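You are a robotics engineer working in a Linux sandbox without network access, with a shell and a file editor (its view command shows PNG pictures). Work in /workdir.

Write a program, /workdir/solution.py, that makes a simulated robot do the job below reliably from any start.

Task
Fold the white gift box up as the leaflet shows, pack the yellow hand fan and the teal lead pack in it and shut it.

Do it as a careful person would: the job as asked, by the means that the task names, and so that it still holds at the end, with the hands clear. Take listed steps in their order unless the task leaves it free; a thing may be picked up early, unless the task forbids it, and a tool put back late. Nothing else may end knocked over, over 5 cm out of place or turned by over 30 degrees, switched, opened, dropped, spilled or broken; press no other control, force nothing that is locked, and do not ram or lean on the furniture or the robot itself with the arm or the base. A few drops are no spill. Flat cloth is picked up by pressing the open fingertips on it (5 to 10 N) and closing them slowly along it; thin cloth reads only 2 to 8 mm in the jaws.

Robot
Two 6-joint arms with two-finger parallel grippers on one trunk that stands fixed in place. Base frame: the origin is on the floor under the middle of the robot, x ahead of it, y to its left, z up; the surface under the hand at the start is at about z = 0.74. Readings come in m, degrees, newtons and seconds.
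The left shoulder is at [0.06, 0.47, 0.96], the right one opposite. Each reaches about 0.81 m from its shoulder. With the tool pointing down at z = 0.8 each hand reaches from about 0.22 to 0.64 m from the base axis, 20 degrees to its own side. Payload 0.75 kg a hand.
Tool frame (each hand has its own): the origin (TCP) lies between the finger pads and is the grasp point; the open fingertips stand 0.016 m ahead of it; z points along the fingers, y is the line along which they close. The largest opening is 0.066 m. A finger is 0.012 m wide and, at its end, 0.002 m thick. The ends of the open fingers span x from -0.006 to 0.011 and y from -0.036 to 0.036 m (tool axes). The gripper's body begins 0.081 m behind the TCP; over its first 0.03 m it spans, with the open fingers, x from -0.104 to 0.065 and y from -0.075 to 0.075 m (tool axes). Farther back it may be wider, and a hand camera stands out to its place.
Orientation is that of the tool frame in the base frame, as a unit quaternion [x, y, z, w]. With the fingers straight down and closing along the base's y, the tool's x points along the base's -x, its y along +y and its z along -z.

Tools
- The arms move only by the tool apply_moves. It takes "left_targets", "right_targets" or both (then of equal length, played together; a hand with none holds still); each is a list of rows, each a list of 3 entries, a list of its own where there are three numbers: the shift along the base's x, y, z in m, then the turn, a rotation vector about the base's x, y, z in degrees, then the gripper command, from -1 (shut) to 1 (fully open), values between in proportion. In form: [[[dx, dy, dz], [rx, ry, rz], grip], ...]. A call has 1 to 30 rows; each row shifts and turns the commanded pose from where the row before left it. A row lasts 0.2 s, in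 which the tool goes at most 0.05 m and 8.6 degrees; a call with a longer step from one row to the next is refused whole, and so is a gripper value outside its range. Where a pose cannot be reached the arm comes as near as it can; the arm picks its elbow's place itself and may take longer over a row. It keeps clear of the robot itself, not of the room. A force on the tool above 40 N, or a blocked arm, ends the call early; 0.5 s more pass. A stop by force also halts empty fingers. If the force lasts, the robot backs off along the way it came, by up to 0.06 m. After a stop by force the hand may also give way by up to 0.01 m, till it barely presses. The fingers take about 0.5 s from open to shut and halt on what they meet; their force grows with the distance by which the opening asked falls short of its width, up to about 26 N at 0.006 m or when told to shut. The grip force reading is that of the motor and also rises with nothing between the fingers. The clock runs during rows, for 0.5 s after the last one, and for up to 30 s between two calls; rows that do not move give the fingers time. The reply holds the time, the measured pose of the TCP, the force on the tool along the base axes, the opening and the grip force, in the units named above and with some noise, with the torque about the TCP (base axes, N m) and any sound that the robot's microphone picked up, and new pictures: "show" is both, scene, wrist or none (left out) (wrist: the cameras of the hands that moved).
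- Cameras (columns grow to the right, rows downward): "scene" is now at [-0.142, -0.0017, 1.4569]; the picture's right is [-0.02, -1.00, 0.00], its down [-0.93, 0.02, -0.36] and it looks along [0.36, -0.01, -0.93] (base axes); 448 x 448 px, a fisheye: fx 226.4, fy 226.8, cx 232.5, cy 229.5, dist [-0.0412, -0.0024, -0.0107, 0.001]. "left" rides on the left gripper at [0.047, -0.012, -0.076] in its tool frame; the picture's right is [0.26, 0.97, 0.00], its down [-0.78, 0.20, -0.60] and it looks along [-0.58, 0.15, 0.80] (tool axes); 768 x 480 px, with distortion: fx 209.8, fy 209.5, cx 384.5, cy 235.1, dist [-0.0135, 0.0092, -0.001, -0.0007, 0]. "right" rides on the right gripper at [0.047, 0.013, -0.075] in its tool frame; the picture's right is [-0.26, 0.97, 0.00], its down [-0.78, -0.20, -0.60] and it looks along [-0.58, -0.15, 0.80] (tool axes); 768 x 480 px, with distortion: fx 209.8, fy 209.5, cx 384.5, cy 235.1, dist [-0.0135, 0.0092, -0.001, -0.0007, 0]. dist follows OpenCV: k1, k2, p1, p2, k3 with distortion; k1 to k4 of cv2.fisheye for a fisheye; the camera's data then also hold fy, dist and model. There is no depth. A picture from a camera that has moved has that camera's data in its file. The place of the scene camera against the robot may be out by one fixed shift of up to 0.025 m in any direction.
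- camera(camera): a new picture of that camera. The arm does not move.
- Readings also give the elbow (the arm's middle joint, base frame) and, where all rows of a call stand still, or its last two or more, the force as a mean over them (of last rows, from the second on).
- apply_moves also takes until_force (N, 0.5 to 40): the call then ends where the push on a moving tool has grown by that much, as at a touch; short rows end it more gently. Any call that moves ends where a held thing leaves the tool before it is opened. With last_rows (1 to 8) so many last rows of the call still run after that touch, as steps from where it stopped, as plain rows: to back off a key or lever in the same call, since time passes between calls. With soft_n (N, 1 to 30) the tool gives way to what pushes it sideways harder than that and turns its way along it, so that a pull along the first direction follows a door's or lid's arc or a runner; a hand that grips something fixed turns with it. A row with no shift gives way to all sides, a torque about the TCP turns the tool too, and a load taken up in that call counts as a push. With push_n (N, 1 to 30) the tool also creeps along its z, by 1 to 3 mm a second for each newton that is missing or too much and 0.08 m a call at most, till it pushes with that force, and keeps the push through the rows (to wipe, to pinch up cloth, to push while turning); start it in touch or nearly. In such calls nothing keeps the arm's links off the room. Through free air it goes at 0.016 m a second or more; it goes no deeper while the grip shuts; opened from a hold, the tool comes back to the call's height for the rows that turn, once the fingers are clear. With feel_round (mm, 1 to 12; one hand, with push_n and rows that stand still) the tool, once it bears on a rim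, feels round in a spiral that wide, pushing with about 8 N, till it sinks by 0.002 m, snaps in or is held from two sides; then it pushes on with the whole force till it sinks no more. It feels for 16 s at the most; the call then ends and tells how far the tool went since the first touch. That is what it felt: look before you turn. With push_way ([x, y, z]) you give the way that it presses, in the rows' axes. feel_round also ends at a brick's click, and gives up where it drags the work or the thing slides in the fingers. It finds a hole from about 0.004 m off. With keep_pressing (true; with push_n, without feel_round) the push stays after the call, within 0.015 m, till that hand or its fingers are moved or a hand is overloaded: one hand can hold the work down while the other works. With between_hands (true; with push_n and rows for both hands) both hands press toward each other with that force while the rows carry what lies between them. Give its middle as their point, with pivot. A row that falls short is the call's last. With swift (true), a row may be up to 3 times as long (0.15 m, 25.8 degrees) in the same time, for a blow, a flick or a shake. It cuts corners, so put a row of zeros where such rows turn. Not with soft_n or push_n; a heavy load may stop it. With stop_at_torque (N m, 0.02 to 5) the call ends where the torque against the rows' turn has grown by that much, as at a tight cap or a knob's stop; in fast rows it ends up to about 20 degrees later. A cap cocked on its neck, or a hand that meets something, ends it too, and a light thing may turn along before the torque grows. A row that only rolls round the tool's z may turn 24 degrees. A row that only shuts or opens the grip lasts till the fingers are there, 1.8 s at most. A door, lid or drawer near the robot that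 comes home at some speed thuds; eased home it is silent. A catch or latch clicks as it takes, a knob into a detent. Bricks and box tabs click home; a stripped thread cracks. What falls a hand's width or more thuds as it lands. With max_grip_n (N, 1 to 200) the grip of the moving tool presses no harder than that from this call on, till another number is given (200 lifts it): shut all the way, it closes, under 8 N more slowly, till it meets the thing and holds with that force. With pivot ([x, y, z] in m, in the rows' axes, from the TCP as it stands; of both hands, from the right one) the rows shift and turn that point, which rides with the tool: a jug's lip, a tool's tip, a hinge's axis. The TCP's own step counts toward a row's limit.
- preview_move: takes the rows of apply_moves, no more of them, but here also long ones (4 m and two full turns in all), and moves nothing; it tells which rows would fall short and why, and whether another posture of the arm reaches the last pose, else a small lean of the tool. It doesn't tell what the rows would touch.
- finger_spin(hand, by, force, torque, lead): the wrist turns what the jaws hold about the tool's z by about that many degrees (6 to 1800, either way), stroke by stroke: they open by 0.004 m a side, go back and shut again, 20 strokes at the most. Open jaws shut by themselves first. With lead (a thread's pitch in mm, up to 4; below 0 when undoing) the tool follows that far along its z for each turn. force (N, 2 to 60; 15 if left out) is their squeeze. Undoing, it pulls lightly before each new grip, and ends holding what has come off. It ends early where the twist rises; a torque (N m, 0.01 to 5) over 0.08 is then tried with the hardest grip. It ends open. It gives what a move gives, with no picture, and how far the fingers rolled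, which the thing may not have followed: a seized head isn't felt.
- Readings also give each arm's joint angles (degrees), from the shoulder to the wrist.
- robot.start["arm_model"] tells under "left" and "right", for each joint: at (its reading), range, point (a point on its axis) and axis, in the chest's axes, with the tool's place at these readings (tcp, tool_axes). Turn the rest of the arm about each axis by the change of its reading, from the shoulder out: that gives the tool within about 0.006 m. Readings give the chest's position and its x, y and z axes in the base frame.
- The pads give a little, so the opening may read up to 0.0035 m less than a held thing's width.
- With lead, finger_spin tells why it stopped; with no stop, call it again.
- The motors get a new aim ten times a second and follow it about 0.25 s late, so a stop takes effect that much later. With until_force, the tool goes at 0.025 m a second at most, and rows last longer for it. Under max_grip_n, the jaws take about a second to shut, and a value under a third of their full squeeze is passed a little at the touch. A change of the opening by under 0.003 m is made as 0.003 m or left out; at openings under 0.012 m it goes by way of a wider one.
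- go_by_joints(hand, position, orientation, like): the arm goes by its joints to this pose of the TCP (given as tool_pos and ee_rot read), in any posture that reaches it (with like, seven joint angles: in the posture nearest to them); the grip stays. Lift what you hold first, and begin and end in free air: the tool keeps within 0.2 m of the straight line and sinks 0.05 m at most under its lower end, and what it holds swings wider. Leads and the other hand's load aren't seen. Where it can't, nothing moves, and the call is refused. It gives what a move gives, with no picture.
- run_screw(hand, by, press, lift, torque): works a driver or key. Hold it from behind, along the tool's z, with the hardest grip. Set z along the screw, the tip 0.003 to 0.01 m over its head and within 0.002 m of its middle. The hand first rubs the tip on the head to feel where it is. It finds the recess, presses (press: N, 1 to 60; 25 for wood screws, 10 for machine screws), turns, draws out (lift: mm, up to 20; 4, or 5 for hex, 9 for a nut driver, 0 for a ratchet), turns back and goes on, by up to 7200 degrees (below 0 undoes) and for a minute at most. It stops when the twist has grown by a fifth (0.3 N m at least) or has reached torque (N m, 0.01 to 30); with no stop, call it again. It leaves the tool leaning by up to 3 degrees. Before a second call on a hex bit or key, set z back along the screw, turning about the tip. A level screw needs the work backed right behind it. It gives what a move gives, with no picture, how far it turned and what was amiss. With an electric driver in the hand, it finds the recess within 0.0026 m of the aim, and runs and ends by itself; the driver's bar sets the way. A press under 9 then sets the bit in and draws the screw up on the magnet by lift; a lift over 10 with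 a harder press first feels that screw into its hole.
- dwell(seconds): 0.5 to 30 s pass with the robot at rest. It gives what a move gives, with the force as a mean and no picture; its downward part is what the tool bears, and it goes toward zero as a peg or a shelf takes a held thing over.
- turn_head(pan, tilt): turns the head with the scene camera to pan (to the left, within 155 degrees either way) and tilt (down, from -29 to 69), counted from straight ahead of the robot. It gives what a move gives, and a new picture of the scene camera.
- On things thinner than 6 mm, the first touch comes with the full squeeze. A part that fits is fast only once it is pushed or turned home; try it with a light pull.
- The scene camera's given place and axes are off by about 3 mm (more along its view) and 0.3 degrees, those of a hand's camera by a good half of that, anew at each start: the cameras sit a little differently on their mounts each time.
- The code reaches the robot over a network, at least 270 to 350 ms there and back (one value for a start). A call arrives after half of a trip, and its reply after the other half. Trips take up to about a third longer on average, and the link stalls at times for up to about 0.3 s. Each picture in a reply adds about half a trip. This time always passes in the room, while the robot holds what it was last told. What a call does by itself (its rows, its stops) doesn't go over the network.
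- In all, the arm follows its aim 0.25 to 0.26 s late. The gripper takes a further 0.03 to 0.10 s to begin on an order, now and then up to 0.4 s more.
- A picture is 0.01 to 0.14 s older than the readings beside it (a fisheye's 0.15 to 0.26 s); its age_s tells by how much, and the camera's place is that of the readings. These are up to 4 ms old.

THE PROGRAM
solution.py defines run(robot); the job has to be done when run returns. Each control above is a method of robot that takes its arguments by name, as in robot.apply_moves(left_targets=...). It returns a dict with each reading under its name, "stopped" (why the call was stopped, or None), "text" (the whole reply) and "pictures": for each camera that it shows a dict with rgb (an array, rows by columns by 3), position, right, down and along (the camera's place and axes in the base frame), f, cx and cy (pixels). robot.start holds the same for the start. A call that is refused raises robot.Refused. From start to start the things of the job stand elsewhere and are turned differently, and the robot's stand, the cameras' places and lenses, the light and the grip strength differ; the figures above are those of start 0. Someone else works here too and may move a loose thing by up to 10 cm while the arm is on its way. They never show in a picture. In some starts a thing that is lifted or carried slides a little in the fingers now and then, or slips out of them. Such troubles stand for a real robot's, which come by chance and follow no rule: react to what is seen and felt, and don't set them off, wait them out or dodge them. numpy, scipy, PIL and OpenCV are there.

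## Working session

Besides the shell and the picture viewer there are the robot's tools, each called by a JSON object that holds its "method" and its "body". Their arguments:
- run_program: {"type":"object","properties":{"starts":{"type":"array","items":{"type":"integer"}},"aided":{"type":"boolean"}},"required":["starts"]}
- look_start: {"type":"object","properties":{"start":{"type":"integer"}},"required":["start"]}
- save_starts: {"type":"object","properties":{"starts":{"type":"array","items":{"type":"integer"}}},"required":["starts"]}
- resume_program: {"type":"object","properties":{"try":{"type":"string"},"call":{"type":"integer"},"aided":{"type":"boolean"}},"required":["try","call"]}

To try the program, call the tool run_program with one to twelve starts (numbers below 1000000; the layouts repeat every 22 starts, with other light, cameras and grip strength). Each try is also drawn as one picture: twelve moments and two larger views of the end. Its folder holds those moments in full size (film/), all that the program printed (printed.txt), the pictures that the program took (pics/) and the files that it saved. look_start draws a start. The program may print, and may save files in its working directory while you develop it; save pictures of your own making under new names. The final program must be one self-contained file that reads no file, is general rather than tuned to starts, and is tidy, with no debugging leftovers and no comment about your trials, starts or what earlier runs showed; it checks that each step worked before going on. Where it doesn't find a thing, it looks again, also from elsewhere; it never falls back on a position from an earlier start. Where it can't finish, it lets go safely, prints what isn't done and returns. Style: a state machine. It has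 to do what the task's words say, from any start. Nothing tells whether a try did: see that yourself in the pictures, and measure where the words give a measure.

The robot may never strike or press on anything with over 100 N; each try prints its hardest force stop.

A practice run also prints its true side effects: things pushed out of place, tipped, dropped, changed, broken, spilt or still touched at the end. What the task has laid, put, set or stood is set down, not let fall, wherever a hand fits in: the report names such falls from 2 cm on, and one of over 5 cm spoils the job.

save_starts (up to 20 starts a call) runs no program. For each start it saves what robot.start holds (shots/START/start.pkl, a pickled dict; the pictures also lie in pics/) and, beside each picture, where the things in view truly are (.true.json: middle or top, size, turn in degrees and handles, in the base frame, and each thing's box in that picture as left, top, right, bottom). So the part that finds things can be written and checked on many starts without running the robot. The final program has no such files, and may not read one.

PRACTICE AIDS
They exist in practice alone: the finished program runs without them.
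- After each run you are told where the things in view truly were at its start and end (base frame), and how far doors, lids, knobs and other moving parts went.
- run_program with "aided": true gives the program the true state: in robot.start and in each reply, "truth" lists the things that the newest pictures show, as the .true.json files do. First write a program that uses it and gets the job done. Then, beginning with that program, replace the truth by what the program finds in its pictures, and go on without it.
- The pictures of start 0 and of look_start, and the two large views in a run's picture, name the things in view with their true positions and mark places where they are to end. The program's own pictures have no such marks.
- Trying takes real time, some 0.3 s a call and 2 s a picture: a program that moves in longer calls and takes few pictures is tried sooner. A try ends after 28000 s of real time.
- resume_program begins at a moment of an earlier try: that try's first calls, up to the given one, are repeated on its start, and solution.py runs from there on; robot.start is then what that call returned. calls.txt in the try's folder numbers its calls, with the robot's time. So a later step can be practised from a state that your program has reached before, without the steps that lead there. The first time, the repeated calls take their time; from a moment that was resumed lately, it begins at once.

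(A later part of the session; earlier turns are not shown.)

```bash
cd /workdir; cat dev/p4_move.py dev/p5_hands.py
```

```text
# ---------------------------------------------------------------- moving

class Trouble(Exception):
    """A step did not go as it should."""


class Pose:
    """Middle of the fingertips, tool axes, opening of the jaws, and the force that the tips are to exert."""

    def __init__(self, tip, axes, gap=0.0, force=(0, 0, 0)):
        self.tip, self.axes, self.gap, self.force = np.array(tip, float), axes, gap, np.array(force, float)

    def but(self, by=(0, 0, 0), **changes):
        pose = Pose(**{**vars(self), **changes})
        pose.tip = pose.tip + by
        return pose

    def turned(self, centre, vector):
        R = to_matrix(vector)
        return Pose(centre + R @ (self.tip - centre), R @ self.axes, self.gap, R @ self.force)

    def toward(self, goal, share):
        turn = to_matrix(to_vector(goal.axes @ self.axes.T) * share)
        return Pose(self.tip + (goal.tip - self.tip) * share, turn @ self.axes,
                    self.gap + (goal.gap - self.gap) * share, self.force + (goal.force - self.force) * share)

    def shift_to(self, goal):
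        return np.linalg.norm(goal.tip - self.tip)

    def turn_to(self, goal):
        return np.linalg.norm(to_vector(goal.axes @ self.axes.T))

    def rows_to(self, goal, step, turn):
        return max(self.shift_to(goal) / step, self.turn_to(goal) / turn, np.linalg.norm(goal.force - self.force) / 4)

    def joints(self, hand, near=None):
        return inverse(hand, self.tip - self.axes @ TIP, self.axes, near)


def levers(hand, q):
    """Torque about each joint (N m) for each newton at the fingertips."""
    elbow, wrist, R, axes = chain(hand, q)
    tip = wrist + R @ (TIP + [0, 0, WRIST])
    return np.cross(axes, tip - np.array([shoulder(hand)] * 2 + [elbow] + [wrist] * 3)) / 1000


class Arms:
    """Moves the fingertips to true poses, allowing for the soft joints and the errors of their readings."""

    STIFFNESS = np.radians([43, 265, 227, 10, 37, 10])      # of the joints, in N m a degree

    def __init__(self, robot):
        self.robot, self.reply, self.sight = robot, robot.start, Sight()
        self.aim = {hand: self.read_pose(hand) for hand in HANDS}
        self.goal = {hand: self.pose(hand) for hand in HANDS}
        self.lean = {hand: np.zeros(6) for hand in HANDS}
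        self.trim = {hand: np.zeros(6) for hand in HANDS}
        self.clicks = 0

    def call(self, control, **arguments):
        try:
            reply = getattr(self.robot, control)(**arguments)
        except self.robot.Refused as refusal:
            raise Trouble(f'{control} was refused: {refusal}') from refusal
        self.reply = {**self.reply, 'pictures': {}, **reply}
        self.clicks += sum(line.count('click') for line in reply['text'].splitlines() if line.startswith('heard'))
        return self.reply

    def read_pose(self, hand):
        position, orientation = self.reply[hand + '_tool_pos'], self.reply[hand + '_ee_rot']
        return np.array(position) * 1000, Rotation.from_quat(orientation).as_matrix()

    def offsets(self, hand):
        return self.sight.error[hand][:6]

    def joints(self, hand):
        q = joint_readings(self.reply, hand)
        exact = inverse(hand, *self.read_pose(hand), q)
        return (q if exact is None or np.abs(exact - q).max() > 2 else exact) + self.offsets(hand)

    def gap(self, hand):
        return self.reply[hand + '_width'] * 1000

    def pose(self, hand):
        p, R = forward(hand, self.joints(hand))
        return Pose(p + R @ TIP, R, self.gap(hand))

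    def stance(self, hand):
        """Where a hand has got to, with the opening that it was told."""
        return self.pose(hand).but(gap=self.goal[hand].gap)

    def solve(self, hand, pose, near):
        """The joint angles for a pose that are next to `near`, with the wrist's spin kept off its stop."""
        q = pose.joints(hand, near)
        if q is None:
            raise Trouble(f'the {hand} hand cannot reach {pose.tip.round()}')
        q[5] = np.clip(near[5] + wrap(q[5] - near[5]), *(self.offsets(hand)[5] + np.array([-1, 1]) * SPIN_LIMIT))
        return q

    def goal_joints(self, hand):
        return self.solve(hand, self.goal[hand], self.joints(hand))

    def jump(self, hand, pose):
        """Goes to a pose by the joints, which also puts the robot's aim and ours in step again."""
        q = self.solve(hand, pose, self.joints(hand))
        p, R = self._aim(hand, pose, q)
        self.call('go_by_joints', hand=hand, position=(p / 1000).tolist(),
                  orientation=Rotation.from_matrix(R).as_quat().tolist(),
                  like=np.insert(q - self.offsets(hand), 2, 0).tolist())
        self.aim[hand], self.goal[hand] = (p, R), pose

    def _aim(self, hand, pose, q):
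        aim = motor_aim(hand, q - self.offsets(hand), self.lean[hand]) + self.trim[hand]
        return forward(hand, aim + levers(hand, q) @ pose.force / self.STIFFNESS)

    def _row(self, hand, pose, q):
        """The row that takes the aim on to pose, and the joints there."""
        after = self.solve(hand, pose, q)
        self.lean[hand] = np.clip(self.lean[hand] + (after - q) / 0.04, -1, 1)
        p, R = self._aim(hand, pose, after)
        shift, turn = p - self.aim[hand][0], to_vector(R @ self.aim[hand][1].T)
        if np.linalg.norm(shift) + np.linalg.norm(turn) < 1e-6:
            shift, turn = np.zeros(3), np.zeros(3)
        share = min(1, 49 / (np.linalg.norm(shift) + 1e-9), 8.5 / (np.linalg.norm(turn) + 1e-9))
        self.aim[hand] = (self.aim[hand][0] + shift * share, to_matrix(turn * share) @ self.aim[hand][1])
        grip = float(np.clip(pose.gap / 33 - 1, -1, 1))
        return [(shift * share / 1000).tolist(), (turn * share).tolist(), grip], after

    def _steps(self, paths, step, turn):
        """The poses of each hand from row to row."""
        paths = {hand: [self.goal[hand]] + (path if isinstance(path, list) else [path]) for hand, path in paths.items()}
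        steps = []
        for i in range(1, max(map(len, paths.values()))):
            legs = {hand: (path[min(i, len(path)) - 1], path[min(i, len(path) - 1)]) for hand, path in paths.items()}
            count = 1 + int(max(a.rows_to(b, step, turn) for a, b in legs.values()) - 1e-6)
            steps += [{hand: a.toward(b, k / count) for hand, (a, b) in legs.items()} for k in range(1, count + 1)]
        return steps

    def move(self, paths, step=30, turn=7, rest=0, show='none', sliding=False, **options):
        """Takes each hand in paths through its poses, by at most step mm and turn degrees in 0.2 s.

        One jolt on the way is borne with. With sliding, card may also slip out of the jaws."""
        steps, jolts = self._steps(paths, step, turn), 0
        if any(pose.joints(hand) is None for poses in steps for hand, pose in poses.items()):
            raise Trouble('a pose is out of reach')
        steps += steps[-1:] * rest
        while steps:
            targets = {}
            for hand in paths:
                q, targets[hand + '_targets'] = self.goal_joints(hand), []
                for poses in steps[:30]:
                    row, q = self._row(hand, poses[hand], q)
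                    targets[hand + '_targets'].append(row)
                    self.goal[hand] = poses[hand]
            self.call('apply_moves', show=show if len(steps) <= 30 else 'none', **targets, **options)
            why = self.reply['stopped'] or ('a pose is out of reach' if 'out of reach' in self.reply['text'] else '')
            if not why:
                steps = steps[30:]
                continue
            self.recover(paths)
            jolts += 'force' in why
            row = re.search(r'row (\d+)', why)
            if not row or not (sliding if 'left the tool' in why else 'force' in why and jolts < 2):
                raise Trouble(why)
            steps = steps[min(int(row.group(1)), len(steps) - 1):]

    def recover(self, moved):
        """After a stop, which makes both arms go slack: those that moved stay put, the other resumes its goal."""
        goals = {**self.goal, **{hand: self.stance(hand) for hand in moved}}
        for hand in sorted(HANDS, key=lambda hand: hand in moved):
            try:
                self.jump(hand, goals[hand])
            except Trouble:
                self.aim[hand], self.goal[hand] = self.read_pose(hand), self.stance(hand)

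    def shortfall(self, hand):
        return self.goal_joints(hand) - self.joints(hand)

    def settle(self, *hands):
        """In free air: nudges joints that friction has caught off their goal, and learns what they still lack."""
        caught = [hand for hand in hands if self.pose(hand).shift_to(self.goal[hand]) > 3]
        for hand in caught:
            short = self.shortfall(hand)
            self.lean[hand] = np.where(np.abs(short) > 0.12, np.sign(short), self.lean[hand])
        if caught:
            self.move({hand: self.goal[hand] for hand in caught}, rest=2)
        for hand in hands:
            self.trim[hand] = self.trim[hand] + 0.7 * np.clip(self.shortfall(hand), -0.5, 0.5)

    def view(self, camera):
        if camera not in self.reply['pictures']:
            self.call('camera', camera=camera)
        view = View(camera, self.reply)
        view.locate(self.sight.error[camera])
        return view



# ---------------------------------------------------------------- working at the box
# Places and directions are given in the box's frame for the left hand, and mirrored for the right.

X, Y = np.array([1.0, 0.0, 0.0]), np.array([0.0, 1.0, 0.0])
OPEN = 66.0
CAMERAS = ('scene',) + HANDS


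def lean(inward=0, ahead=0):
    """The way the fingers point: down, but turned toward the other hand and toward the lid."""
    return rot_x(-inward) @ rot_y(-ahead) @ -UP


def arc(hinge, out, angle, radius):
    """The point at that radius on a panel that lay along `out` and has been folded up by angle."""
    return hinge + (out * cos(angle) + UP * sin(angle)) * radius


def lookout(hand, x, y, height, spin=45, inward=0, ahead=0):
    """A pose in the base frame from which a hand's camera looks at the table."""
    s = SIDE[hand]
    return Pose([x, y, TABLE + height], rot_x(-s * inward) @ rot_y(-ahead) @ rot_z(-s * spin) @ tool_axes(-UP, Y), OPEN)


def stretched(hand, pose):
    q = pose.joints(hand)
    return q is None or q[2] < 34 or q[1] > 66


def within_reach(hand, pose, least=0, about=None):
    """The pose with the hand leaning back toward the shoulder as far as the arm needs, freely or about one axis."""
    axis = unit(np.cross(UP, shoulder(hand) - pose.tip))
    axis = axis if about is None else about * np.sign(about @ axis)
    poses = [pose.but(axes=to_matrix(axis * angle) @ pose.axes) for angle in range(least, 36)]
    return next((near for near in poses if not stretched(hand, near)), poses[-1])


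class Hands(Arms):
    """Poses, small moves and looks at the box."""

    def __init__(self, robot):
        super().__init__(robot)
        self.box = None         # the box as it was last seen or felt
        self.plan = None        # the box as the step in hand is to leave it
        self.latched = set()    # folds that no longer move

    @property
    def headroom(self):
        return 175.0 if self.box and self.box.folds['back'] > 45 else 120.0

    def mirror(self, hand):
        return self.box.axes * [1, SIDE[hand], 1]

    def local(self, hand, point):
        return self.box.local(point) * [1, SIDE[hand], 1]

    def at(self, hand, point, along=-UP, closing=Y, gap=0, finger=0, force=(0, 0, 0), frame=None):
        """A pose with the point between the fingertips, or at the one on the side `finger` (1 or -1) of closing."""
        R, origin = frame or (self.box.axes, self.box.point(0, 0, 0))
        M = R * [1, SIDE[hand], 1]
        axes = tool_axes(M @ along, M @ closing * SIDE[hand])
        tip = origin + M @ point - axes[:, 1] * SIDE[hand] * finger * gap / 2
        return Pose(tip, axes, gap, self.mirror(hand) @ force)

    def overhead(self, hand, pose):
        """The pose raised over everything on the table, and drawn in as far as the arm needs."""
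        pose = pose.but(tip=[*pose.tip[:2], max(pose.tip[2], TABLE + self.headroom)], force=(0, 0, 0))
        nearer = (pose.but(unit(shoulder(hand) - pose.tip) * [mm, mm, 0]) for mm in range(0, 300, 8))
        return next((near for near in nearer if not stretched(hand, near)), pose)

    def travel(self, goals):
        """Takes each hand up, across by its joints, and down to its goal."""
        paths = {}
        for hand, goal in goals.items():
            ends = [self.overhead(hand, pose) for pose in (self.goal[hand], goal)]
            a, b = (pose.joints(hand) for pose in ends)
            if a is None or b is None:
                raise Trouble('a pose is out of reach')
            across = [forward(hand, q) for q in np.linspace(a, b, 5)[1:]]
            paths[hand] = [ends[0], *(self.overhead(hand, Pose(p + R @ TIP, R, goal.gap)) for p, R in across), goal]
        self.move(paths, step=45, turn=8.3)
        self.settle(*goals)

    def go_aside(self, *hands):
        """Takes hands out of each other's way, to where their cameras see the box."""
        def aside(hand):
            x, y, _ = self.box.place
            frame = np.eye(3), np.array([x, y if y * SIDE[hand] > 0 else 0, TABLE])
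            return self.at(hand, [10, 200, self.headroom + 20], lean(10), Y - 0.15 * X, OPEN, frame=frame)

        self.travel({hand: aside(hand) for hand in hands})

    def hold(self, hand, pose, brace=(0, 0, 0)):
        """Presses the box on the table with the shut fingertips; brace is a side force against the other hand's."""
        self.travel({hand: pose.but(8 * UP)})
        self.move({hand: [pose, pose.but(force=-13 * UP), pose.but(force=self.mirror(hand) @ brace - 13 * UP)]}, step=4)

    def pin(self, hand, pose, brace=(0, 0, 0)):
        """Holds the box down, and has the other hand's camera make sure that it is still where it was."""
        place = self.box.place.copy()
        self.hold(hand, pose, brace)
        self.inspect([OTHER[hand]])
        if np.linalg.norm(self.box.place - place) > 15:
            raise Trouble('the box has moved')

    def let_go(self, hand):
        """Lifts a hand that holds the box down and takes it aside."""
        pose = self.stance(hand)
        self.move({hand: [pose, pose.but(15 * UP), self.overhead(hand, pose)]})
        self.go_aside(hand)

    def pinches(self, hand):
        return 0.4 < self.gap(hand) < 5

    def check_pinch(self, hand, what):
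        if not self.pinches(hand):
            raise Trouble(f'the {what} is not in the {hand} jaws')

    def scoop(self, hand, hinge, out, length, tilt=8, depth=24, firm=1.0):
        """Lifts a flat panel by its edge with the pad of one open finger, and pinches it upright.

        Gives a maker of poses for that finger on the panel's arc. A try that slips leaves the edge a
        little raised, which gives the next one a better purchase."""
        def finger(angle, radius, push=0, down=0, gap=OPEN, tilt=tilt):
            force = -arc(0, out, angle, push * firm) - down * UP
            pose = self.at(hand, arc(centre, out, angle, radius), -arc(0, out, 90 - tilt, 1), out, gap, 1, force)
            return within_reach(hand, pose, about=pose.axes[:, 1])

        for _ in range(5):
            centre = np.array([*hinge, 0.0])
            self.travel({hand: finger(0, length + 3.5).but(8 * UP)})
            landing = [finger(0, length + 3.5), finger(0, length + 3.5, down=2.5), finger(0, length, 4, 2)]
            self.move({hand: landing}, step=4, rest=2)
            pose = self.pose(hand)
            touch = self.local(hand, pose.tip + pose.axes[:, 1] * SIDE[hand] * OPEN / 2) - centre
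            centre = centre + touch @ UP * UP + np.clip(touch @ out - length, -2, 2) * out
            lifting = [finger(angle, length, 3) for angle in (0, 3, 15, 27, 39, 51, 63)]
            self.move({hand: [finger(0, length, 3.5, 1), *lifting]})
            closing = [finger(72, length - 4), finger(80, length - 24), finger(83, length - depth, gap=26)]
            self.move({hand: closing}, step=10, rest=1)
            self.move({hand: finger(87, length - depth, gap=0, tilt=3)}, step=10, rest=3)
            if self.pinches(hand):
                return finger
            firm = min(firm + 0.05, 1)
        raise Trouble(f'the {hand} hand could not lift a panel off the table')

    def fit(self, views, box, place_doubt=(20, 20, 8), folds=None):
        """Fits a box's place and these folds, or else all that stand loose, to the edges in the pictures."""
        folds = folds or {name: 9 for name, angle in box.folds.items() if abs(angle) > 5 and name not in self.latched}
        return self.sight.fit(views, box, (25, 15, 8, 4, 3), place_doubt, folds)

    def look(self, cameras, **doubts):
        """Brings the box up to date where it can have changed only a little."""
        if self.fit([self.view(camera) for camera in cameras], self.box, **doubts) < 30:
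            raise Trouble('the box does not look as it should')

    def inspect(self, cameras, folds=(), trust=250):
        """Finds the box anew: as planned, unless a wide search over its place and these folds beats that by trust."""
        views = [self.view(camera) for camera in cameras]
        outlines = Outlines(views)
        rivals = [self.plan.but()] + [outlines.search(box, folds) for box in dict.fromkeys((self.plan, self.box))]
        merits = [self.fit(views, box) + outlines.score(box) for box in rivals]
        merits[0] += trust
        self.box = self.plan = rivals[int(np.argmax(merits))]

    def verify(self, cameras, *folds):
        """Makes sure that these folds have come out as planned."""
        plan = self.plan
        self.inspect(cameras, folds)
        for name in folds:
            seen, planned = self.box.folds[name], plan.folds[name]
            if abs(seen - planned) > 22:
                raise Trouble(f'the {name} fold stands at {seen:.0f} degrees, not {planned:.0f}')

    def confirm(self, *folds):
        """Takes both hands aside, and verifies the box from there."""
        self.go_aside(*HANDS)
        self.verify(HANDS, *folds)
```

```bash
cd /workdir; ./mk $(cd dev; ls p[1-9]*_*.py); awk 'length>120' solution.py; python3 -m pyflakes solution.py 2>/dev/null; cp solution.py sol_104.py; cp -r dev dev_bak_104
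```

```text
(no output)
```

{"method": "run_program", "body": {"starts": [266,267,268,269,270,271,272,273,274,275,276,277]}}

```text
start 266: the program ran to its end; ended at 775 s after 346 calls; force stops 0; side effects: none; picture: runs/104_start266/film.png
truly, at the start (base frame, m): white gift box middle [0.312, 0.018, 0.741], turned -87.0 degrees; yellow hand fan middle [0.448, 0.446, 0.774], turned -15.0 degrees; white gift box inside top [0.316, 0.018, 0.742], turned -87.0 degrees; teal lead pack middle [0.44, -0.285, 0.751], turned -155.0 degrees; white gift box right outer wall middle [0.322, -0.138, 0.741], turned to -0.0 degrees (shut 90.0, open 0.0); white gift box right back ear middle [0.41, -0.116, 0.741], turned to 0.0 degrees (shut 90.0, open 0.0); white gift box right wall top middle [0.324, -0.177, 0.741], turned to 0.0 degrees (shut 90.0, open 0.0); white gift box right front ear middle [0.232, -0.127, 0.741], turned to -0.0 degrees (shut 90.0, open 0.0); white gift box back wall middle [0.403, 0.024, 0.741], turned to -0.0 degrees (shut 90.0, open 0.0); white gift box right inner wall middle [0.327, -0.217, 0.741], turned to 0.0 degrees (shut 90.0, open 0.0); white gift box front wall middle [0.222, 0.013, 0.741], turned to -0.0 degrees (shut 90.0, open 0.0); white gift box right lid wing middle [0.501, -0.109, 0.741], turned to 0.0 degrees (shut 90.0, open 0.0); white gift box lid middle [0.493, 0.029, 0.741], turned to -0.0 degrees (shut 90.0, open 0.0); white gift box left outer wall middle [0.303, 0.174, 0.741], turned to -0.0 degrees (shut 90.0, open 0.0); white gift box left wall top middle [0.301, 0.214, 0.741], turned to 0.0 degrees (shut 90.0, open 0.0); white gift box left back ear middle [0.393, 0.163, 0.741], turned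 to 0.0 degrees (shut 90.0, open 0.0)
truly, at the end (base frame, m): white gift box left wall top middle [0.367, 0.122, 0.816], turned to 86.8 degrees (shut 90.0, open 0.0); white gift box right wall top middle [0.374, -0.111, 0.816], turned to 96.3 degrees (shut 90.0, open 0.0); white gift box right lid wing middle [0.375, -0.103, 0.786], turned to 92.9 degrees (shut 90.0, open 0.0); white gift box left outer wall middle [0.367, 0.124, 0.779], turned to 89.7 degrees (shut 90.0, open 0.0); white gift box left lid wing middle [0.369, 0.11, 0.786], turned to 101.5 degrees (shut 90.0, open 0.0); white gift box right outer wall middle [0.374, -0.113, 0.779], turned to 89.7 degrees (shut 90.0, open 0.0); white gift box left inner wall middle [0.367, 0.119, 0.779], turned to 92.6 degrees (shut 90.0, open 0.0); white gift box right inner wall middle [0.374, -0.108, 0.779], turned to 83.1 degrees (shut 90.0, open 0.0); white gift box lid middle [0.371, 0.005, 0.814], turned to 91.5 degrees (shut 90.0, open 0.0); white gift box back wall middle [0.423, 0.007, 0.779], turned to 90.8 degrees (shut 90.0, open 0.0); white gift box front wall middle [0.317, 0.004, 0.778], turned to 89.4 degrees (shut 90.0, open 0.0); white gift box tuck flap middle [0.319, 0.004, 0.777], turned to 88.2 degrees (shut 90.0, open 0.0); gift box leaflet middle [0.762, 0.002, 0.873], turned -92.0 degrees
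truly, parts that move: white gift box right outer wall turns from 90 (shut) to 0 (open) degrees: -0 at the start, -0.3 to 90.3 on the way, 89.7 at the end; white gift box right back ear turns from 90 (shut) to 0 (open) degrees: 0 at the start, -73 to 155.3 on the way, 89.5 at the end; white gift box right wall top turns from 90 (shut) to 0 (open) degrees: 0 at the start, -1.8 to 97 on the way, 96.3 at the end; white gift box right front ear turns from 90 (shut) to 0 (open) degrees: -0 at the start, -75.8 to 165.4 on the way, 89.5 at the end; white gift box back wall turns from 90 (shut) to 0 (open) degrees: -0 at the start, -0 to 164.9 on the way, 90.8 at the end; white gift box right inner wall turns from 90 (shut) to 0 (open) degrees: 0 at the start, -0.3 to 106.6 on the way, 83.1 at the end; white gift box front wall turns from 90 (shut) to 0 (open) degrees: -0 at the start, -0 to 163.7 on the way, 89.4 at the end; white gift box right lid wing turns from 90 (shut) to 0 (open) degrees: 0 at the start, 0 to 172 on the way, 92.9 at the end
Done: the box is folded, packed and shut.

start 267: the program ran to its end; ended at 808 s after 368 calls; force stops 0; side effects: none; picture: runs/104_start267/film.png
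truly, at the start (base frame, m): white gift box middle [0.331, 0.029, 0.741], turned -97.0 degrees; yellow hand fan middle [0.549, 0.343, 0.774], turned 13.0 degrees; white gift box inside top [0.335, 0.029, 0.742], turned -97.0 degrees; teal lead pack middle [0.421, -0.259, 0.751], turned 108.0 degrees; white gift box right back ear middle [0.402, -0.121, 0.741], turned to 0.0 degrees (shut 90.0, open 0.0); white gift box left inner wall middle [0.361, 0.262, 0.741], turned to 0.0 degrees (shut 90.0, open 0.0); white gift box right outer wall middle [0.311, -0.126, 0.741], turned to -0.0 degrees (shut 90.0, open 0.0); white gift box left wall top middle [0.356, 0.223, 0.741], turned to 0.0 degrees (shut 90.0, open 0.0); white gift box right wall top middle [0.306, -0.165, 0.741], turned to 0.0 degrees (shut 90.0, open 0.0); white gift box right lid wing middle [0.493, -0.131, 0.741], turned to 0.0 degrees (shut 90.0, open 0.0); white gift box left outer wall middle [0.351, 0.184, 0.741], turned to -0.0 degrees (shut 90.0, open 0.0); white gift box right inner wall middle [0.301, -0.204, 0.741], turned to 0.0 degrees (shut 90.0, open 0.0); white gift box left back ear middle [0.438, 0.156, 0.741], turned to 0.0 degrees (shut 90.0, open 0.0); white gift box back wall middle [0.422, 0.017, 0.741], turned to -0.0 degrees (shut 90.0, open 0.0); white gift box left front ear middle [0.261, 0.179, 0.741], turned to -0.0 degrees (shut 90.0, open 0.0); white gift box right front ear middle [0.225, -0.098, 0.741], turned to -0.0 degrees (shut 90.0, open 0.0)
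truly, at the end (base frame, m): white gift box middle [0.38, 0.0, 0.741], turned -92.0 degrees; white gift box right wall top middle [0.377, -0.117, 0.816], turned to 96.7 degrees (shut 90.0, open 0.0); white gift box left wall top middle [0.383, 0.116, 0.816], turned to 86.7 degrees (shut 90.0, open 0.0); white gift box right lid wing middle [0.379, -0.108, 0.786], turned to 94.9 degrees (shut 90.0, open 0.0); white gift box right outer wall middle [0.377, -0.119, 0.779], turned to 89.7 degrees (shut 90.0, open 0.0); white gift box left outer wall middle [0.383, 0.118, 0.779], turned to 89.7 degrees (shut 90.0, open 0.0); white gift box left lid wing middle [0.384, 0.104, 0.786], turned to 100.7 degrees (shut 90.0, open 0.0); white gift box left inner wall middle [0.383, 0.113, 0.779], turned to 92.7 degrees (shut 90.0, open 0.0); white gift box right inner wall middle [0.377, -0.114, 0.779], turned to 82.7 degrees (shut 90.0, open 0.0); white gift box lid middle [0.38, 0.0, 0.814], turned to 91.5 degrees (shut 90.0, open 0.0); white gift box back wall middle [0.433, -0.002, 0.779], turned to 90.8 degrees (shut 90.0, open 0.0); white gift box front wall middle [0.326, 0.001, 0.778], turned to 89.4 degrees (shut 90.0, open 0.0); white gift box tuck flap middle [0.328, 0.001, 0.777], turned to 88.2 degrees (shut 90.0, open 0.0); gift box leaflet middle [0.761, 0.097, 0.873], turned -90.0 degrees; manual carton middle [0.75, -0.4, 0.795], turned -88.0 degrees
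truly, parts that move: white gift box right back ear turns from 90 (shut) to 0 (open) degrees: 0 at the start, -68.6 to 151.1 on the way, 89.5 at the end; white gift box left inner wall turns from 90 (shut) to 0 (open) degrees: 0 at the start, -0.1 to 107.6 on the way, 92.7 at the end; white gift box right outer wall turns from 90 (shut) to 0 (open) degrees: -0 at the start, -0.1 to 90.3 on the way, 89.7 at the end; white gift box left wall top turns from 90 (shut) to 0 (open) degrees: 0 at the start, 0 to 92.1 on the way, 86.7 at the end; white gift box right wall top turns from 90 (shut) to 0 (open) degrees: 0 at the start, -0.1 to 98.2 on the way, 96.7 at the end; white gift box right lid wing turns from 90 (shut) to 0 (open) degrees: 0 at the start, 0 to 172 on the way, 94.9 at the end; white gift box left outer wall turns from 90 (shut) to 0 (open) degrees: -0 at the start, -0.6 to 89.8 on the way, 89.7 at the end; white gift box right inner wall turns from 90 (shut) to 0 (open) degrees: 0 at the start, 0 to 103.4 on the way, 82.7 at the end
Done: the box is folded, packed and shut.

start 268: the program ran to its end; ended at 764 s after 352 calls; force stops 1, the hardest at 40 N; side effects: none; picture: runs/104_start268/film.png
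truly, at the start (base frame, m): white gift box middle [0.338, -0.105, 0.741], turned -60.0 degrees; yellow hand fan middle [0.51, 0.328, 0.774], turned 47.0 degrees; white gift box inside top [0.342, -0.103, 0.742], turned -60.0 degrees; teal lead pack middle [0.312, -0.442, 0.751], turned -11.0 degrees; white gift box left back ear middle [0.345, 0.06, 0.741], turned to 0.0 degrees (shut 90.0, open 0.0); white gift box right inner wall middle [0.457, -0.308, 0.741], turned to 0.0 degrees (shut 90.0, open 0.0); white gift box left lid wing middle [0.425, 0.105, 0.741], turned to 0.0 degrees (shut 90.0, open 0.0); white gift box right wall top middle [0.437, -0.274, 0.741], turned to 0.0 degrees (shut 90.0, open 0.0); white gift box left outer wall middle [0.26, 0.029, 0.741], turned to -0.0 degrees (shut 90.0, open 0.0); white gift box left wall top middle [0.24, 0.064, 0.741], turned to 0.0 degrees (shut 90.0, open 0.0); white gift box right outer wall middle [0.417, -0.24, 0.741], turned to -0.0 degrees (shut 90.0, open 0.0); white gift box left inner wall middle [0.22, 0.098, 0.741], turned to 0.0 degrees (shut 90.0, open 0.0); white gift box back wall middle [0.417, -0.059, 0.741], turned to -0.0 degrees (shut 90.0, open 0.0); white gift box right front ear middle [0.332, -0.271, 0.741], turned to -0.0 degrees (shut 90.0, open 0.0); white gift box lid middle [0.495, -0.014, 0.741], turned to -0.0 degrees (shut 90.0, open 0.0); white gift box right back ear middle [0.486, -0.181, 0.741], turned to 0.0 degrees (shut 90.0, open 0.0)
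truly, at the end (base frame, m): white gift box left wall top middle [0.377, 0.108, 0.816], turned to 87.9 degrees (shut 90.0, open 0.0); white gift box right wall top middle [0.376, -0.124, 0.816], turned to 93.2 degrees (shut 90.0, open 0.0); white gift box right lid wing middle [0.377, -0.115, 0.786], turned to 96.8 degrees (shut 90.0, open 0.0); white gift box left outer wall middle [0.377, 0.11, 0.779], turned to 89.7 degrees (shut 90.0, open 0.0); white gift box right outer wall middle [0.376, -0.127, 0.779], turned to 89.7 degrees (shut 90.0, open 0.0); white gift box left lid wing middle [0.378, 0.096, 0.786], turned to 101.5 degrees (shut 90.0, open 0.0); white gift box left inner wall middle [0.377, 0.105, 0.779], turned to 91.5 degrees (shut 90.0, open 0.0); white gift box right inner wall middle [0.376, -0.121, 0.779], turned to 86.4 degrees (shut 90.0, open 0.0); white gift box lid middle [0.376, -0.008, 0.814], turned to 91.3 degrees (shut 90.0, open 0.0); white gift box back wall middle [0.429, -0.008, 0.779], turned to 90.9 degrees (shut 90.0, open 0.0); white gift box front wall middle [0.322, -0.008, 0.778], turned to 89.4 degrees (shut 90.0, open 0.0); white gift box tuck flap middle [0.325, -0.008, 0.777], turned to 88.3 degrees (shut 90.0, open 0.0); gift box leaflet middle [0.767, -0.099, 0.873], turned -91.0 degrees
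truly, parts that move: white gift box left back ear turns from 90 (shut) to 0 (open) degrees: 0 at the start, -73.3 to 150.7 on the way, 89.5 at the end; white gift box right inner wall turns from 90 (shut) to 0 (open) degrees: 0 at the start, 0 to 101.4 on the way, 86.4 at the end; white gift box left lid wing turns from 90 (shut) to 0 (open) degrees: 0 at the start, 0 to 172 on the way, 101.5 at the end; white gift box right wall top turns from 90 (shut) to 0 (open) degrees: 0 at the start, -2.7 to 94.9 on the way, 93.2 at the end; white gift box left outer wall turns from 90 (shut) to 0 (open) degrees: -0 at the start, -0.1 to 90.3 on the way, 89.7 at the end; white gift box left wall top turns from 90 (shut) to 0 (open) degrees: 0 at the start, -3.5 to 93.7 on the way, 87.9 at the end; white gift box right outer wall turns from 90 (shut) to 0 (open) degrees: -0 at the start, -0.7 to 90.3 on the way, 89.7 at the end; white gift box left inner wall turns from 90 (shut) to 0 (open) degrees: 0 at the start, 0 to 108.7 on the way, 91.5 at the end
Done: the box is folded, packed and shut.

start 269: the program ran to its end; ended at 920 s after 415 calls; force stops 0; side effects: none; picture: runs/104_start269/film.png
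truly, at the start (base frame, m): white gift box middle [0.341, 0.078, 0.741], turned -114.0 degrees; yellow hand fan middle [0.553, 0.484, 0.774], turned 107.0 degrees; white gift box inside top [0.344, 0.076, 0.742], turned -114.0 degrees; teal lead pack middle [0.51, -0.275, 0.751], turned -106.0 degrees; white gift box right back ear middle [0.366, -0.086, 0.741], turned to 0.0 degrees (shut 90.0, open 0.0); white gift box right outer wall middle [0.278, -0.065, 0.741], turned to -0.0 degrees (shut 90.0, open 0.0); white gift box right wall top middle [0.262, -0.101, 0.741], turned to 0.0 degrees (shut 90.0, open 0.0); white gift box right lid wing middle [0.45, -0.122, 0.741], turned to 0.0 degrees (shut 90.0, open 0.0); white gift box back wall middle [0.424, 0.041, 0.741], turned to -0.0 degrees (shut 90.0, open 0.0); white gift box right inner wall middle [0.246, -0.137, 0.741], turned to 0.0 degrees (shut 90.0, open 0.0); white gift box right front ear middle [0.203, -0.014, 0.741], turned to -0.0 degrees (shut 90.0, open 0.0); white gift box lid middle [0.506, 0.005, 0.741], turned to -0.0 degrees (shut 90.0, open 0.0); white gift box front wall middle [0.258, 0.114, 0.741], turned to -0.0 degrees (shut 90.0, open 0.0); white gift box tuck flap middle [0.586, -0.03, 0.741], turned to -0.0 degrees (shut 90.0, open 0.0); white gift box left back ear middle [0.479, 0.17, 0.741], turned to 0.0 degrees (shut 90.0, open 0.0); white gift box left outer wall middle [0.404, 0.221, 0.741], turned to -0.0 degrees (shut 90.0, open 0.0)
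truly, at the end (base frame, m): white gift box middle [0.376, -0.006, 0.741], turned -94.0 degrees; white gift box right wall top middle [0.368, -0.122, 0.816], turned to 96.4 degrees (shut 90.0, open 0.0); white gift box left wall top middle [0.384, 0.11, 0.816], turned to 86.5 degrees (shut 90.0, open 0.0); white gift box right lid wing middle [0.37, -0.113, 0.786], turned to 94.7 degrees (shut 90.0, open 0.0); white gift box right outer wall middle [0.368, -0.124, 0.779], turned to 89.7 degrees (shut 90.0, open 0.0); white gift box right inner wall middle [0.368, -0.119, 0.779], turned to 83.0 degrees (shut 90.0, open 0.0); white gift box left outer wall middle [0.384, 0.113, 0.779], turned to 89.7 degrees (shut 90.0, open 0.0); white gift box left lid wing middle [0.385, 0.099, 0.786], turned to 101.1 degrees (shut 90.0, open 0.0); white gift box left inner wall middle [0.384, 0.107, 0.779], turned to 93.0 degrees (shut 90.0, open 0.0); white gift box lid middle [0.376, -0.006, 0.814], turned to 91.4 degrees (shut 90.0, open 0.0); white gift box back wall middle [0.429, -0.009, 0.779], turned to 90.8 degrees (shut 90.0, open 0.0); white gift box front wall middle [0.322, -0.002, 0.778], turned to 89.4 degrees (shut 90.0, open 0.0); white gift box tuck flap middle [0.324, -0.002, 0.777], turned to 88.2 degrees (shut 90.0, open 0.0); gift box leaflet middle [0.758, 0.031, 0.873], turned -93.0 degrees
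truly, parts that move: white gift box right back ear turns from 90 (shut) to 0 (open) degrees: 0 at the start, -72 to 152.8 on the way, 89.5 at the end; white gift box right outer wall turns from 90 (shut) to 0 (open) degrees: -0 at the start, -0 to 89.7 on the way, 89.7 at the end; white gift box right wall top turns from 90 (shut) to 0 (open) degrees: 0 at the start, -0.1 to 99.6 on the way, 96.4 at the end; white gift box right lid wing turns from 90 (shut) to 0 (open) degrees: 0 at the start, 0 to 172 on the way, 94.7 at the end; white gift box back wall turns from 90 (shut) to 0 (open) degrees: -0 at the start, -0 to 164.6 on the way, 90.8 at the end; white gift box right inner wall turns from 90 (shut) to 0 (open) degrees: 0 at the start, 0 to 100.2 on the way, 83 at the end; white gift box right front ear turns from 90 (shut) to 0 (open) degrees: -0 at the start, -76.1 to 168.6 on the way, 89.5 at the end; white gift box lid turns from 90 (shut) to 0 (open) degrees: -0 at the start, -140 to 91.5 on the way, 91.4 at the end
Trouble in "fold the front wall": the right hand could not lift a panel off the table.
Done: the box is folded, packed and shut.

start 270: the program ran to its end; ended at 863 s after 381 calls; force stops 0; side effects: none; picture: runs/104_start270/film.png
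truly, at the start (base frame, m): white gift box middle [0.259, 0.034, 0.741], turned -104.0 degrees; yellow hand fan middle [0.428, 0.422, 0.774], turned 74.0 degrees; white gift box inside top [0.263, 0.033, 0.742], turned -104.0 degrees; teal lead pack middle [0.42, -0.283, 0.751], turned 80.0 degrees; white gift box right back ear middle [0.313, -0.123, 0.741], turned to 0.0 degrees (shut 90.0, open 0.0); white gift box left wall top middle [0.305, 0.224, 0.741], turned to 0.0 degrees (shut 90.0, open 0.0); white gift box left back ear middle [0.379, 0.149, 0.741], turned to 0.0 degrees (shut 90.0, open 0.0); white gift box right lid wing middle [0.402, -0.143, 0.741], turned to 0.0 degrees (shut 90.0, open 0.0); white gift box left outer wall middle [0.296, 0.186, 0.741], turned to -0.0 degrees (shut 90.0, open 0.0); white gift box left inner wall middle [0.315, 0.262, 0.741], turned to 0.0 degrees (shut 90.0, open 0.0); white gift box back wall middle [0.348, 0.012, 0.741], turned to -0.0 degrees (shut 90.0, open 0.0); white gift box right outer wall middle [0.222, -0.118, 0.741], turned to -0.0 degrees (shut 90.0, open 0.0); white gift box lid middle [0.435, -0.009, 0.741], turned to -0.0 degrees (shut 90.0, open 0.0); white gift box right wall top middle [0.213, -0.156, 0.741], turned to 0.0 degrees (shut 90.0, open 0.0); white gift box left lid wing middle [0.468, 0.126, 0.741], turned to 0.0 degrees (shut 90.0, open 0.0); white gift box left front ear middle [0.205, 0.191, 0.741], turned to -0.0 degrees (shut 90.0, open 0.0)
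truly, at the end (base frame, m): white gift box right wall top middle [0.378, -0.121, 0.816], turned to 96.8 degrees (shut 90.0, open 0.0); white gift box left wall top middle [0.374, 0.111, 0.816], turned to 88.0 degrees (shut 90.0, open 0.0); white gift box right lid wing middle [0.379, -0.111, 0.786], turned to 97.5 degrees (shut 90.0, open 0.0); white gift box right outer wall middle [0.378, -0.123, 0.779], turned to 89.7 degrees (shut 90.0, open 0.0); white gift box right inner wall middle [0.378, -0.118, 0.779], turned to 82.6 degrees (shut 90.0, open 0.0); white gift box left outer wall middle [0.374, 0.114, 0.779], turned to 89.7 degrees (shut 90.0, open 0.0); white gift box left lid wing middle [0.376, 0.099, 0.786], turned to 102.3 degrees (shut 90.0, open 0.0); white gift box left inner wall middle [0.374, 0.109, 0.779], turned to 91.4 degrees (shut 90.0, open 0.0); white gift box lid middle [0.376, -0.005, 0.814], turned to 91.5 degrees (shut 90.0, open 0.0); white gift box back wall middle [0.429, -0.004, 0.779], turned to 90.8 degrees (shut 90.0, open 0.0); white gift box front wall middle [0.322, -0.006, 0.778], turned to 89.3 degrees (shut 90.0, open 0.0); white gift box tuck flap middle [0.324, -0.006, 0.777], turned to 88.2 degrees (shut 90.0, open 0.0); gift box leaflet middle [0.714, 0.03, 0.873], turned -88.0 degrees; manual carton middle [0.7, -0.45, 0.795], turned -88.0 degrees
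truly, parts that move: white gift box right back ear turns from 90 (shut) to 0 (open) degrees: 0 at the start, -73.9 to 154.2 on the way, 89.5 at the end; white gift box left wall top turns from 90 (shut) to 0 (open) degrees: 0 at the start, -1.6 to 99.1 on the way, 88 at the end; white gift box left back ear turns from 90 (shut) to 0 (open) degrees: 0 at the start, -73.9 to 152.6 on the way, 89.5 at the end; white gift box right lid wing turns from 90 (shut) to 0 (open) degrees: 0 at the start, 0 to 172 on the way, 97.5 at the end; white gift box left outer wall turns from 90 (shut) to 0 (open) degrees: -0 at the start, -0.2 to 90.3 on the way, 89.7 at the end; white gift box left inner wall turns from 90 (shut) to 0 (open) degrees: 0 at the start, -0.3 to 106.6 on the way, 91.4 at the end; white gift box back wall turns from 90 (shut) to 0 (open) degrees: -0 at the start, -0 to 165 on the way, 90.8 at the end; white gift box right outer wall turns from 90 (shut) to 0 (open) degrees: -0 at the start, -0 to 90.3 on the way, 89.7 at the end
Done: the box is folded, packed and shut.

start 271: the program ran to its end; ended at 834 s after 388 calls; force stops 1, the hardest at 40 N; side effects: none; picture: runs/104_start271/film.png
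truly, at the start (base frame, m): white gift box middle [0.337, 0.009, 0.741], turned -99.0 degrees; yellow hand fan middle [0.54, 0.305, 0.774], turned -92.0 degrees; white gift box inside top [0.341, 0.009, 0.742], turned -99.0 degrees; teal lead pack middle [0.391, -0.346, 0.751], turned -88.0 degrees; white gift box left outer wall middle [0.361, 0.164, 0.741], turned to -0.0 degrees (shut 90.0, open 0.0); white gift box left front ear middle [0.27, 0.161, 0.741], turned to -0.0 degrees (shut 90.0, open 0.0); white gift box left wall top middle [0.367, 0.203, 0.741], turned to 0.0 degrees (shut 90.0, open 0.0); white gift box right front ear middle [0.227, -0.115, 0.741], turned to -0.0 degrees (shut 90.0, open 0.0); white gift box right outer wall middle [0.313, -0.145, 0.741], turned to -0.0 degrees (shut 90.0, open 0.0); white gift box left inner wall middle [0.373, 0.242, 0.741], turned to 0.0 degrees (shut 90.0, open 0.0); white gift box right wall top middle [0.307, -0.184, 0.741], turned to 0.0 degrees (shut 90.0, open 0.0); white gift box right inner wall middle [0.301, -0.223, 0.741], turned to 0.0 degrees (shut 90.0, open 0.0); white gift box left back ear middle [0.446, 0.134, 0.741], turned to 0.0 degrees (shut 90.0, open 0.0); white gift box front wall middle [0.247, 0.023, 0.741], turned to -0.0 degrees (shut 90.0, open 0.0); white gift box right back ear middle [0.404, -0.142, 0.741], turned to 0.0 degrees (shut 90.0, open 0.0); white gift box back wall middle [0.427, -0.005, 0.741], turned to -0.0 degrees (shut 90.0, open 0.0)
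truly, at the end (base frame, m): white gift box middle [0.383, -0.001, 0.741], turned -90.0 degrees; white gift box left wall top middle [0.384, 0.115, 0.816], turned to 87.3 degrees (shut 90.0, open 0.0); white gift box right wall top middle [0.382, -0.117, 0.816], turned to 96.7 degrees (shut 90.0, open 0.0); white gift box left outer wall middle [0.384, 0.117, 0.779], turned to 89.7 degrees (shut 90.0, open 0.0); white gift box left lid wing middle [0.385, 0.104, 0.786], turned to 100.8 degrees (shut 90.0, open 0.0); white gift box left inner wall middle [0.384, 0.112, 0.779], turned to 92.2 degrees (shut 90.0, open 0.0); white gift box left back ear middle [0.413, 0.115, 0.776], turned to 89.5 degrees (shut 90.0, open 0.0); white gift box right lid wing middle [0.383, -0.108, 0.786], turned to 97.3 degrees (shut 90.0, open 0.0); white gift box right outer wall middle [0.382, -0.12, 0.779], turned to 89.7 degrees (shut 90.0, open 0.0); white gift box right inner wall middle [0.382, -0.114, 0.779], turned to 82.8 degrees (shut 90.0, open 0.0); white gift box lid middle [0.383, -0.001, 0.814], turned to 91.5 degrees (shut 90.0, open 0.0); white gift box back wall middle [0.436, -0.001, 0.779], turned to 90.8 degrees (shut 90.0, open 0.0); white gift box front wall middle [0.329, -0.001, 0.778], turned to 89.4 degrees (shut 90.0, open 0.0); white gift box tuck flap middle [0.331, -0.001, 0.777], turned to 88.2 degrees (shut 90.0, open 0.0); gift box leaflet middle [0.76, -0.001, 0.873], turned -86.0 degrees
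truly, parts that move: white gift box left outer wall turns from 90 (shut) to 0 (open) degrees: -0 at the start, -0.3 to 90.3 on the way, 89.7 at the end; white gift box left front ear turns from 90 (shut) to 0 (open) degrees: -0 at the start, -76 to 162.7 on the way, 89.5 at the end; white gift box left wall top turns from 90 (shut) to 0 (open) degrees: 0 at the start, -2.3 to 92.2 on the way, 87.3 at the end; white gift box right front ear turns from 90 (shut) to 0 (open) degrees: -0 at the start, -76 to 167.9 on the way, 89.5 at the end; white gift box right outer wall turns from 90 (shut) to 0 (open) degrees: -0 at the start, -0 to 90.3 on the way, 89.7 at the end; white gift box left inner wall turns from 90 (shut) to 0 (open) degrees: 0 at the start, -0.1 to 108.2 on the way, 92.2 at the end; white gift box right wall top turns from 90 (shut) to 0 (open) degrees: 0 at the start, -2.6 to 100.3 on the way, 96.7 at the end; white gift box right inner wall turns from 90 (shut) to 0 (open) degrees: 0 at the start, -0.4 to 107.3 on the way, 82.8 at the end
Done: the box is folded, packed and shut.

start 272: the program ran to its end; ended at 801 s after 362 calls; force stops 0; side effects: none; picture: runs/104_start272/film.png
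truly, at the start (base frame, m): white gift box middle [0.296, -0.035, 0.741], turned -106.0 degrees; yellow hand fan middle [0.389, 0.4, 0.774], turned 90.0 degrees; white gift box inside top [0.3, -0.036, 0.742], turned -106.0 degrees; teal lead pack middle [0.542, -0.295, 0.751], turned -152.0 degrees; white gift box left wall top middle [0.351, 0.153, 0.741], turned to 0.0 degrees (shut 90.0, open 0.0); white gift box left outer wall middle [0.34, 0.115, 0.741], turned to -0.0 degrees (shut 90.0, open 0.0); white gift box left inner wall middle [0.362, 0.19, 0.741], turned to 0.0 degrees (shut 90.0, open 0.0); white gift box left front ear middle [0.249, 0.124, 0.741], turned to -0.0 degrees (shut 90.0, open 0.0); white gift box left back ear middle [0.421, 0.074, 0.741], turned to 0.0 degrees (shut 90.0, open 0.0); white gift box front wall middle [0.209, -0.01, 0.741], turned to -0.0 degrees (shut 90.0, open 0.0); white gift box left lid wing middle [0.509, 0.047, 0.741], turned to 0.0 degrees (shut 90.0, open 0.0); white gift box back wall middle [0.384, -0.061, 0.741], turned to -0.0 degrees (shut 90.0, open 0.0); white gift box lid middle [0.47, -0.086, 0.741], turned to -0.0 degrees (shut 90.0, open 0.0); white gift box right outer wall middle [0.253, -0.185, 0.741], turned to -0.0 degrees (shut 90.0, open 0.0); white gift box right back ear middle [0.343, -0.194, 0.741], turned to 0.0 degrees (shut 90.0, open 0.0); white gift box tuck flap middle [0.553, -0.11, 0.741], turned to -0.0 degrees (shut 90.0, open 0.0)
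truly, at the end (base frame, m): white gift box right wall top middle [0.381, -0.122, 0.816], turned to 96.5 degrees (shut 90.0, open 0.0); white gift box left wall top middle [0.382, 0.11, 0.816], turned to 88.9 degrees (shut 90.0, open 0.0); white gift box right lid wing middle [0.382, -0.113, 0.786], turned to 96.0 degrees (shut 90.0, open 0.0); white gift box right outer wall middle [0.381, -0.125, 0.779], turned to 89.7 degrees (shut 90.0, open 0.0); white gift box left outer wall middle [0.382, 0.112, 0.779], turned to 89.7 degrees (shut 90.0, open 0.0); white gift box left lid wing middle [0.383, 0.098, 0.786], turned to 102.2 degrees (shut 90.0, open 0.0); white gift box right inner wall middle [0.381, -0.119, 0.779], turned to 83.0 degrees (shut 90.0, open 0.0); white gift box left inner wall middle [0.382, 0.107, 0.779], turned to 90.6 degrees (shut 90.0, open 0.0); white gift box lid middle [0.381, -0.006, 0.814], turned to 91.4 degrees (shut 90.0, open 0.0); white gift box back wall middle [0.434, -0.006, 0.779], turned to 90.9 degrees (shut 90.0, open 0.0); white gift box front wall middle [0.327, -0.006, 0.778], turned to 89.4 degrees (shut 90.0, open 0.0); white gift box tuck flap middle [0.329, -0.006, 0.777], turned to 88.3 degrees (shut 90.0, open 0.0); gift box leaflet middle [0.757, 0.024, 0.873], turned -91.0 degrees
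truly, parts that move: white gift box left wall top turns from 90 (shut) to 0 (open) degrees: 0 at the start, -0.6 to 96.6 on the way, 88.9 at the end; white gift box left outer wall turns from 90 (shut) to 0 (open) degrees: -0 at the start, -0.2 to 90.3 on the way, 89.7 at the end; white gift box left inner wall turns from 90 (shut) to 0 (open) degrees: 0 at the start, -0.4 to 97.5 on the way, 90.6 at the end; white gift box left front ear turns from 90 (shut) to 0 (open) degrees: -0 at the start, -75.1 to 163.2 on the way, 89.5 at the end; white gift box left back ear turns from 90 (shut) to 0 (open) degrees: 0 at the start, -73.5 to 152.9 on the way, 89.5 at the end; white gift box front wall turns from 90 (shut) to 0 (open) degrees: -0 at the start, -0 to 163.6 on the way, 89.4 at the end; white gift box left lid wing turns from 90 (shut) to 0 (open) degrees: 0 at the start, 0 to 172 on the way, 102.2 at the end; white gift box back wall turns from 90 (shut) to 0 (open) degrees: -0 at the start, -0 to 165 on the way, 90.9 at the end
Done: the box is folded, packed and shut.

start 273: the program ran to its end; ended at 788 s after 357 calls; force stops 1, the hardest at 40 N; side effects: none; picture: runs/104_start273/film.png
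truly, at the start (base frame, m): white gift box middle [0.299, -0.058, 0.741], turned -105.0 degrees; yellow hand fan middle [0.451, 0.248, 0.774], turned -67.0 degrees; white gift box inside top [0.303, -0.059, 0.742], turned -105.0 degrees; teal lead pack middle [0.295, -0.485, 0.751], turned -116.0 degrees; white gift box left outer wall middle [0.339, 0.093, 0.741], turned to -0.0 degrees (shut 90.0, open 0.0); white gift box left back ear middle [0.421, 0.055, 0.741], turned to 0.0 degrees (shut 90.0, open 0.0); white gift box left wall top middle [0.349, 0.132, 0.741], turned to 0.0 degrees (shut 90.0, open 0.0); white gift box left front ear middle [0.249, 0.1, 0.741], turned to -0.0 degrees (shut 90.0, open 0.0); white gift box left inner wall middle [0.359, 0.17, 0.741], turned to 0.0 degrees (shut 90.0, open 0.0); white gift box back wall middle [0.388, -0.081, 0.741], turned to -0.0 degrees (shut 90.0, open 0.0); white gift box right back ear middle [0.35, -0.216, 0.741], turned to 0.0 degrees (shut 90.0, open 0.0); white gift box right lid wing middle [0.439, -0.237, 0.741], turned to 0.0 degrees (shut 90.0, open 0.0); white gift box left lid wing middle [0.509, 0.03, 0.741], turned to 0.0 degrees (shut 90.0, open 0.0); white gift box front wall middle [0.212, -0.035, 0.741], turned to -0.0 degrees (shut 90.0, open 0.0); white gift box right outer wall middle [0.26, -0.209, 0.741], turned to -0.0 degrees (shut 90.0, open 0.0); white gift box right wall top middle [0.25, -0.247, 0.741], turned to 0.0 degrees (shut 90.0, open 0.0)
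truly, at the end (base frame, m): white gift box middle [0.387, -0.012, 0.741], turned -93.0 degrees; white gift box left wall top middle [0.393, 0.105, 0.816], turned to 88.5 degrees (shut 90.0, open 0.0); white gift box right wall top middle [0.38, -0.128, 0.816], turned to 96.8 degrees (shut 90.0, open 0.0); white gift box left outer wall middle [0.393, 0.107, 0.779], turned to 89.7 degrees (shut 90.0, open 0.0); white gift box left lid wing middle [0.393, 0.093, 0.786], turned to 101.0 degrees (shut 90.0, open 0.0); white gift box left inner wall middle [0.393, 0.102, 0.779], turned to 90.9 degrees (shut 90.0, open 0.0); white gift box right lid wing middle [0.382, -0.118, 0.786], turned to 97.6 degrees (shut 90.0, open 0.0); white gift box right outer wall middle [0.38, -0.13, 0.779], turned to 89.7 degrees (shut 90.0, open 0.0); white gift box right inner wall middle [0.38, -0.125, 0.779], turned to 82.6 degrees (shut 90.0, open 0.0); white gift box lid middle [0.387, -0.012, 0.814], turned to 91.3 degrees (shut 90.0, open 0.0); white gift box back wall middle [0.439, -0.014, 0.779], turned to 91.0 degrees (shut 90.0, open 0.0); white gift box front wall middle [0.333, -0.009, 0.778], turned to 89.3 degrees (shut 90.0, open 0.0); white gift box tuck flap middle [0.335, -0.009, 0.777], turned to 88.4 degrees (shut 90.0, open 0.0); gift box leaflet middle [0.717, -0.17, 0.873], turned -90.0 degrees
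truly, parts that move: white gift box left outer wall turns from 90 (shut) to 0 (open) degrees: -0 at the start, -0.4 to 90.3 on the way, 89.7 at the end; white gift box left back ear turns from 90 (shut) to 0 (open) degrees: 0 at the start, -70.7 to 154.7 on the way, 89.5 at the end; white gift box left wall top turns from 90 (shut) to 0 (open) degrees: 0 at the start, -0.9 to 97.2 on the way, 88.5 at the end; white gift box left front ear turns from 90 (shut) to 0 (open) degrees: -0 at the start, -73.7 to 163.6 on the way, 89.5 at the end; white gift box left inner wall turns from 90 (shut) to 0 (open) degrees: 0 at the start, 0 to 99.8 on the way, 90.9 at the end; white gift box back wall turns from 90 (shut) to 0 (open) degrees: -0 at the start, -0 to 164.4 on the way, 91 at the end; white gift box right back ear turns from 90 (shut) to 0 (open) degrees: 0 at the start, -70.7 to 155.5 on the way, 89.5 at the end; white gift box right lid wing turns from 90 (shut) to 0 (open) degrees: 0 at the start, 0 to 172 on the way, 97.6 at the end
Done: the box is folded, packed and shut.

start 274: the program ran to its end; ended at 925 s after 428 calls; force stops 0; side effects: none; picture: runs/104_start274/film.png
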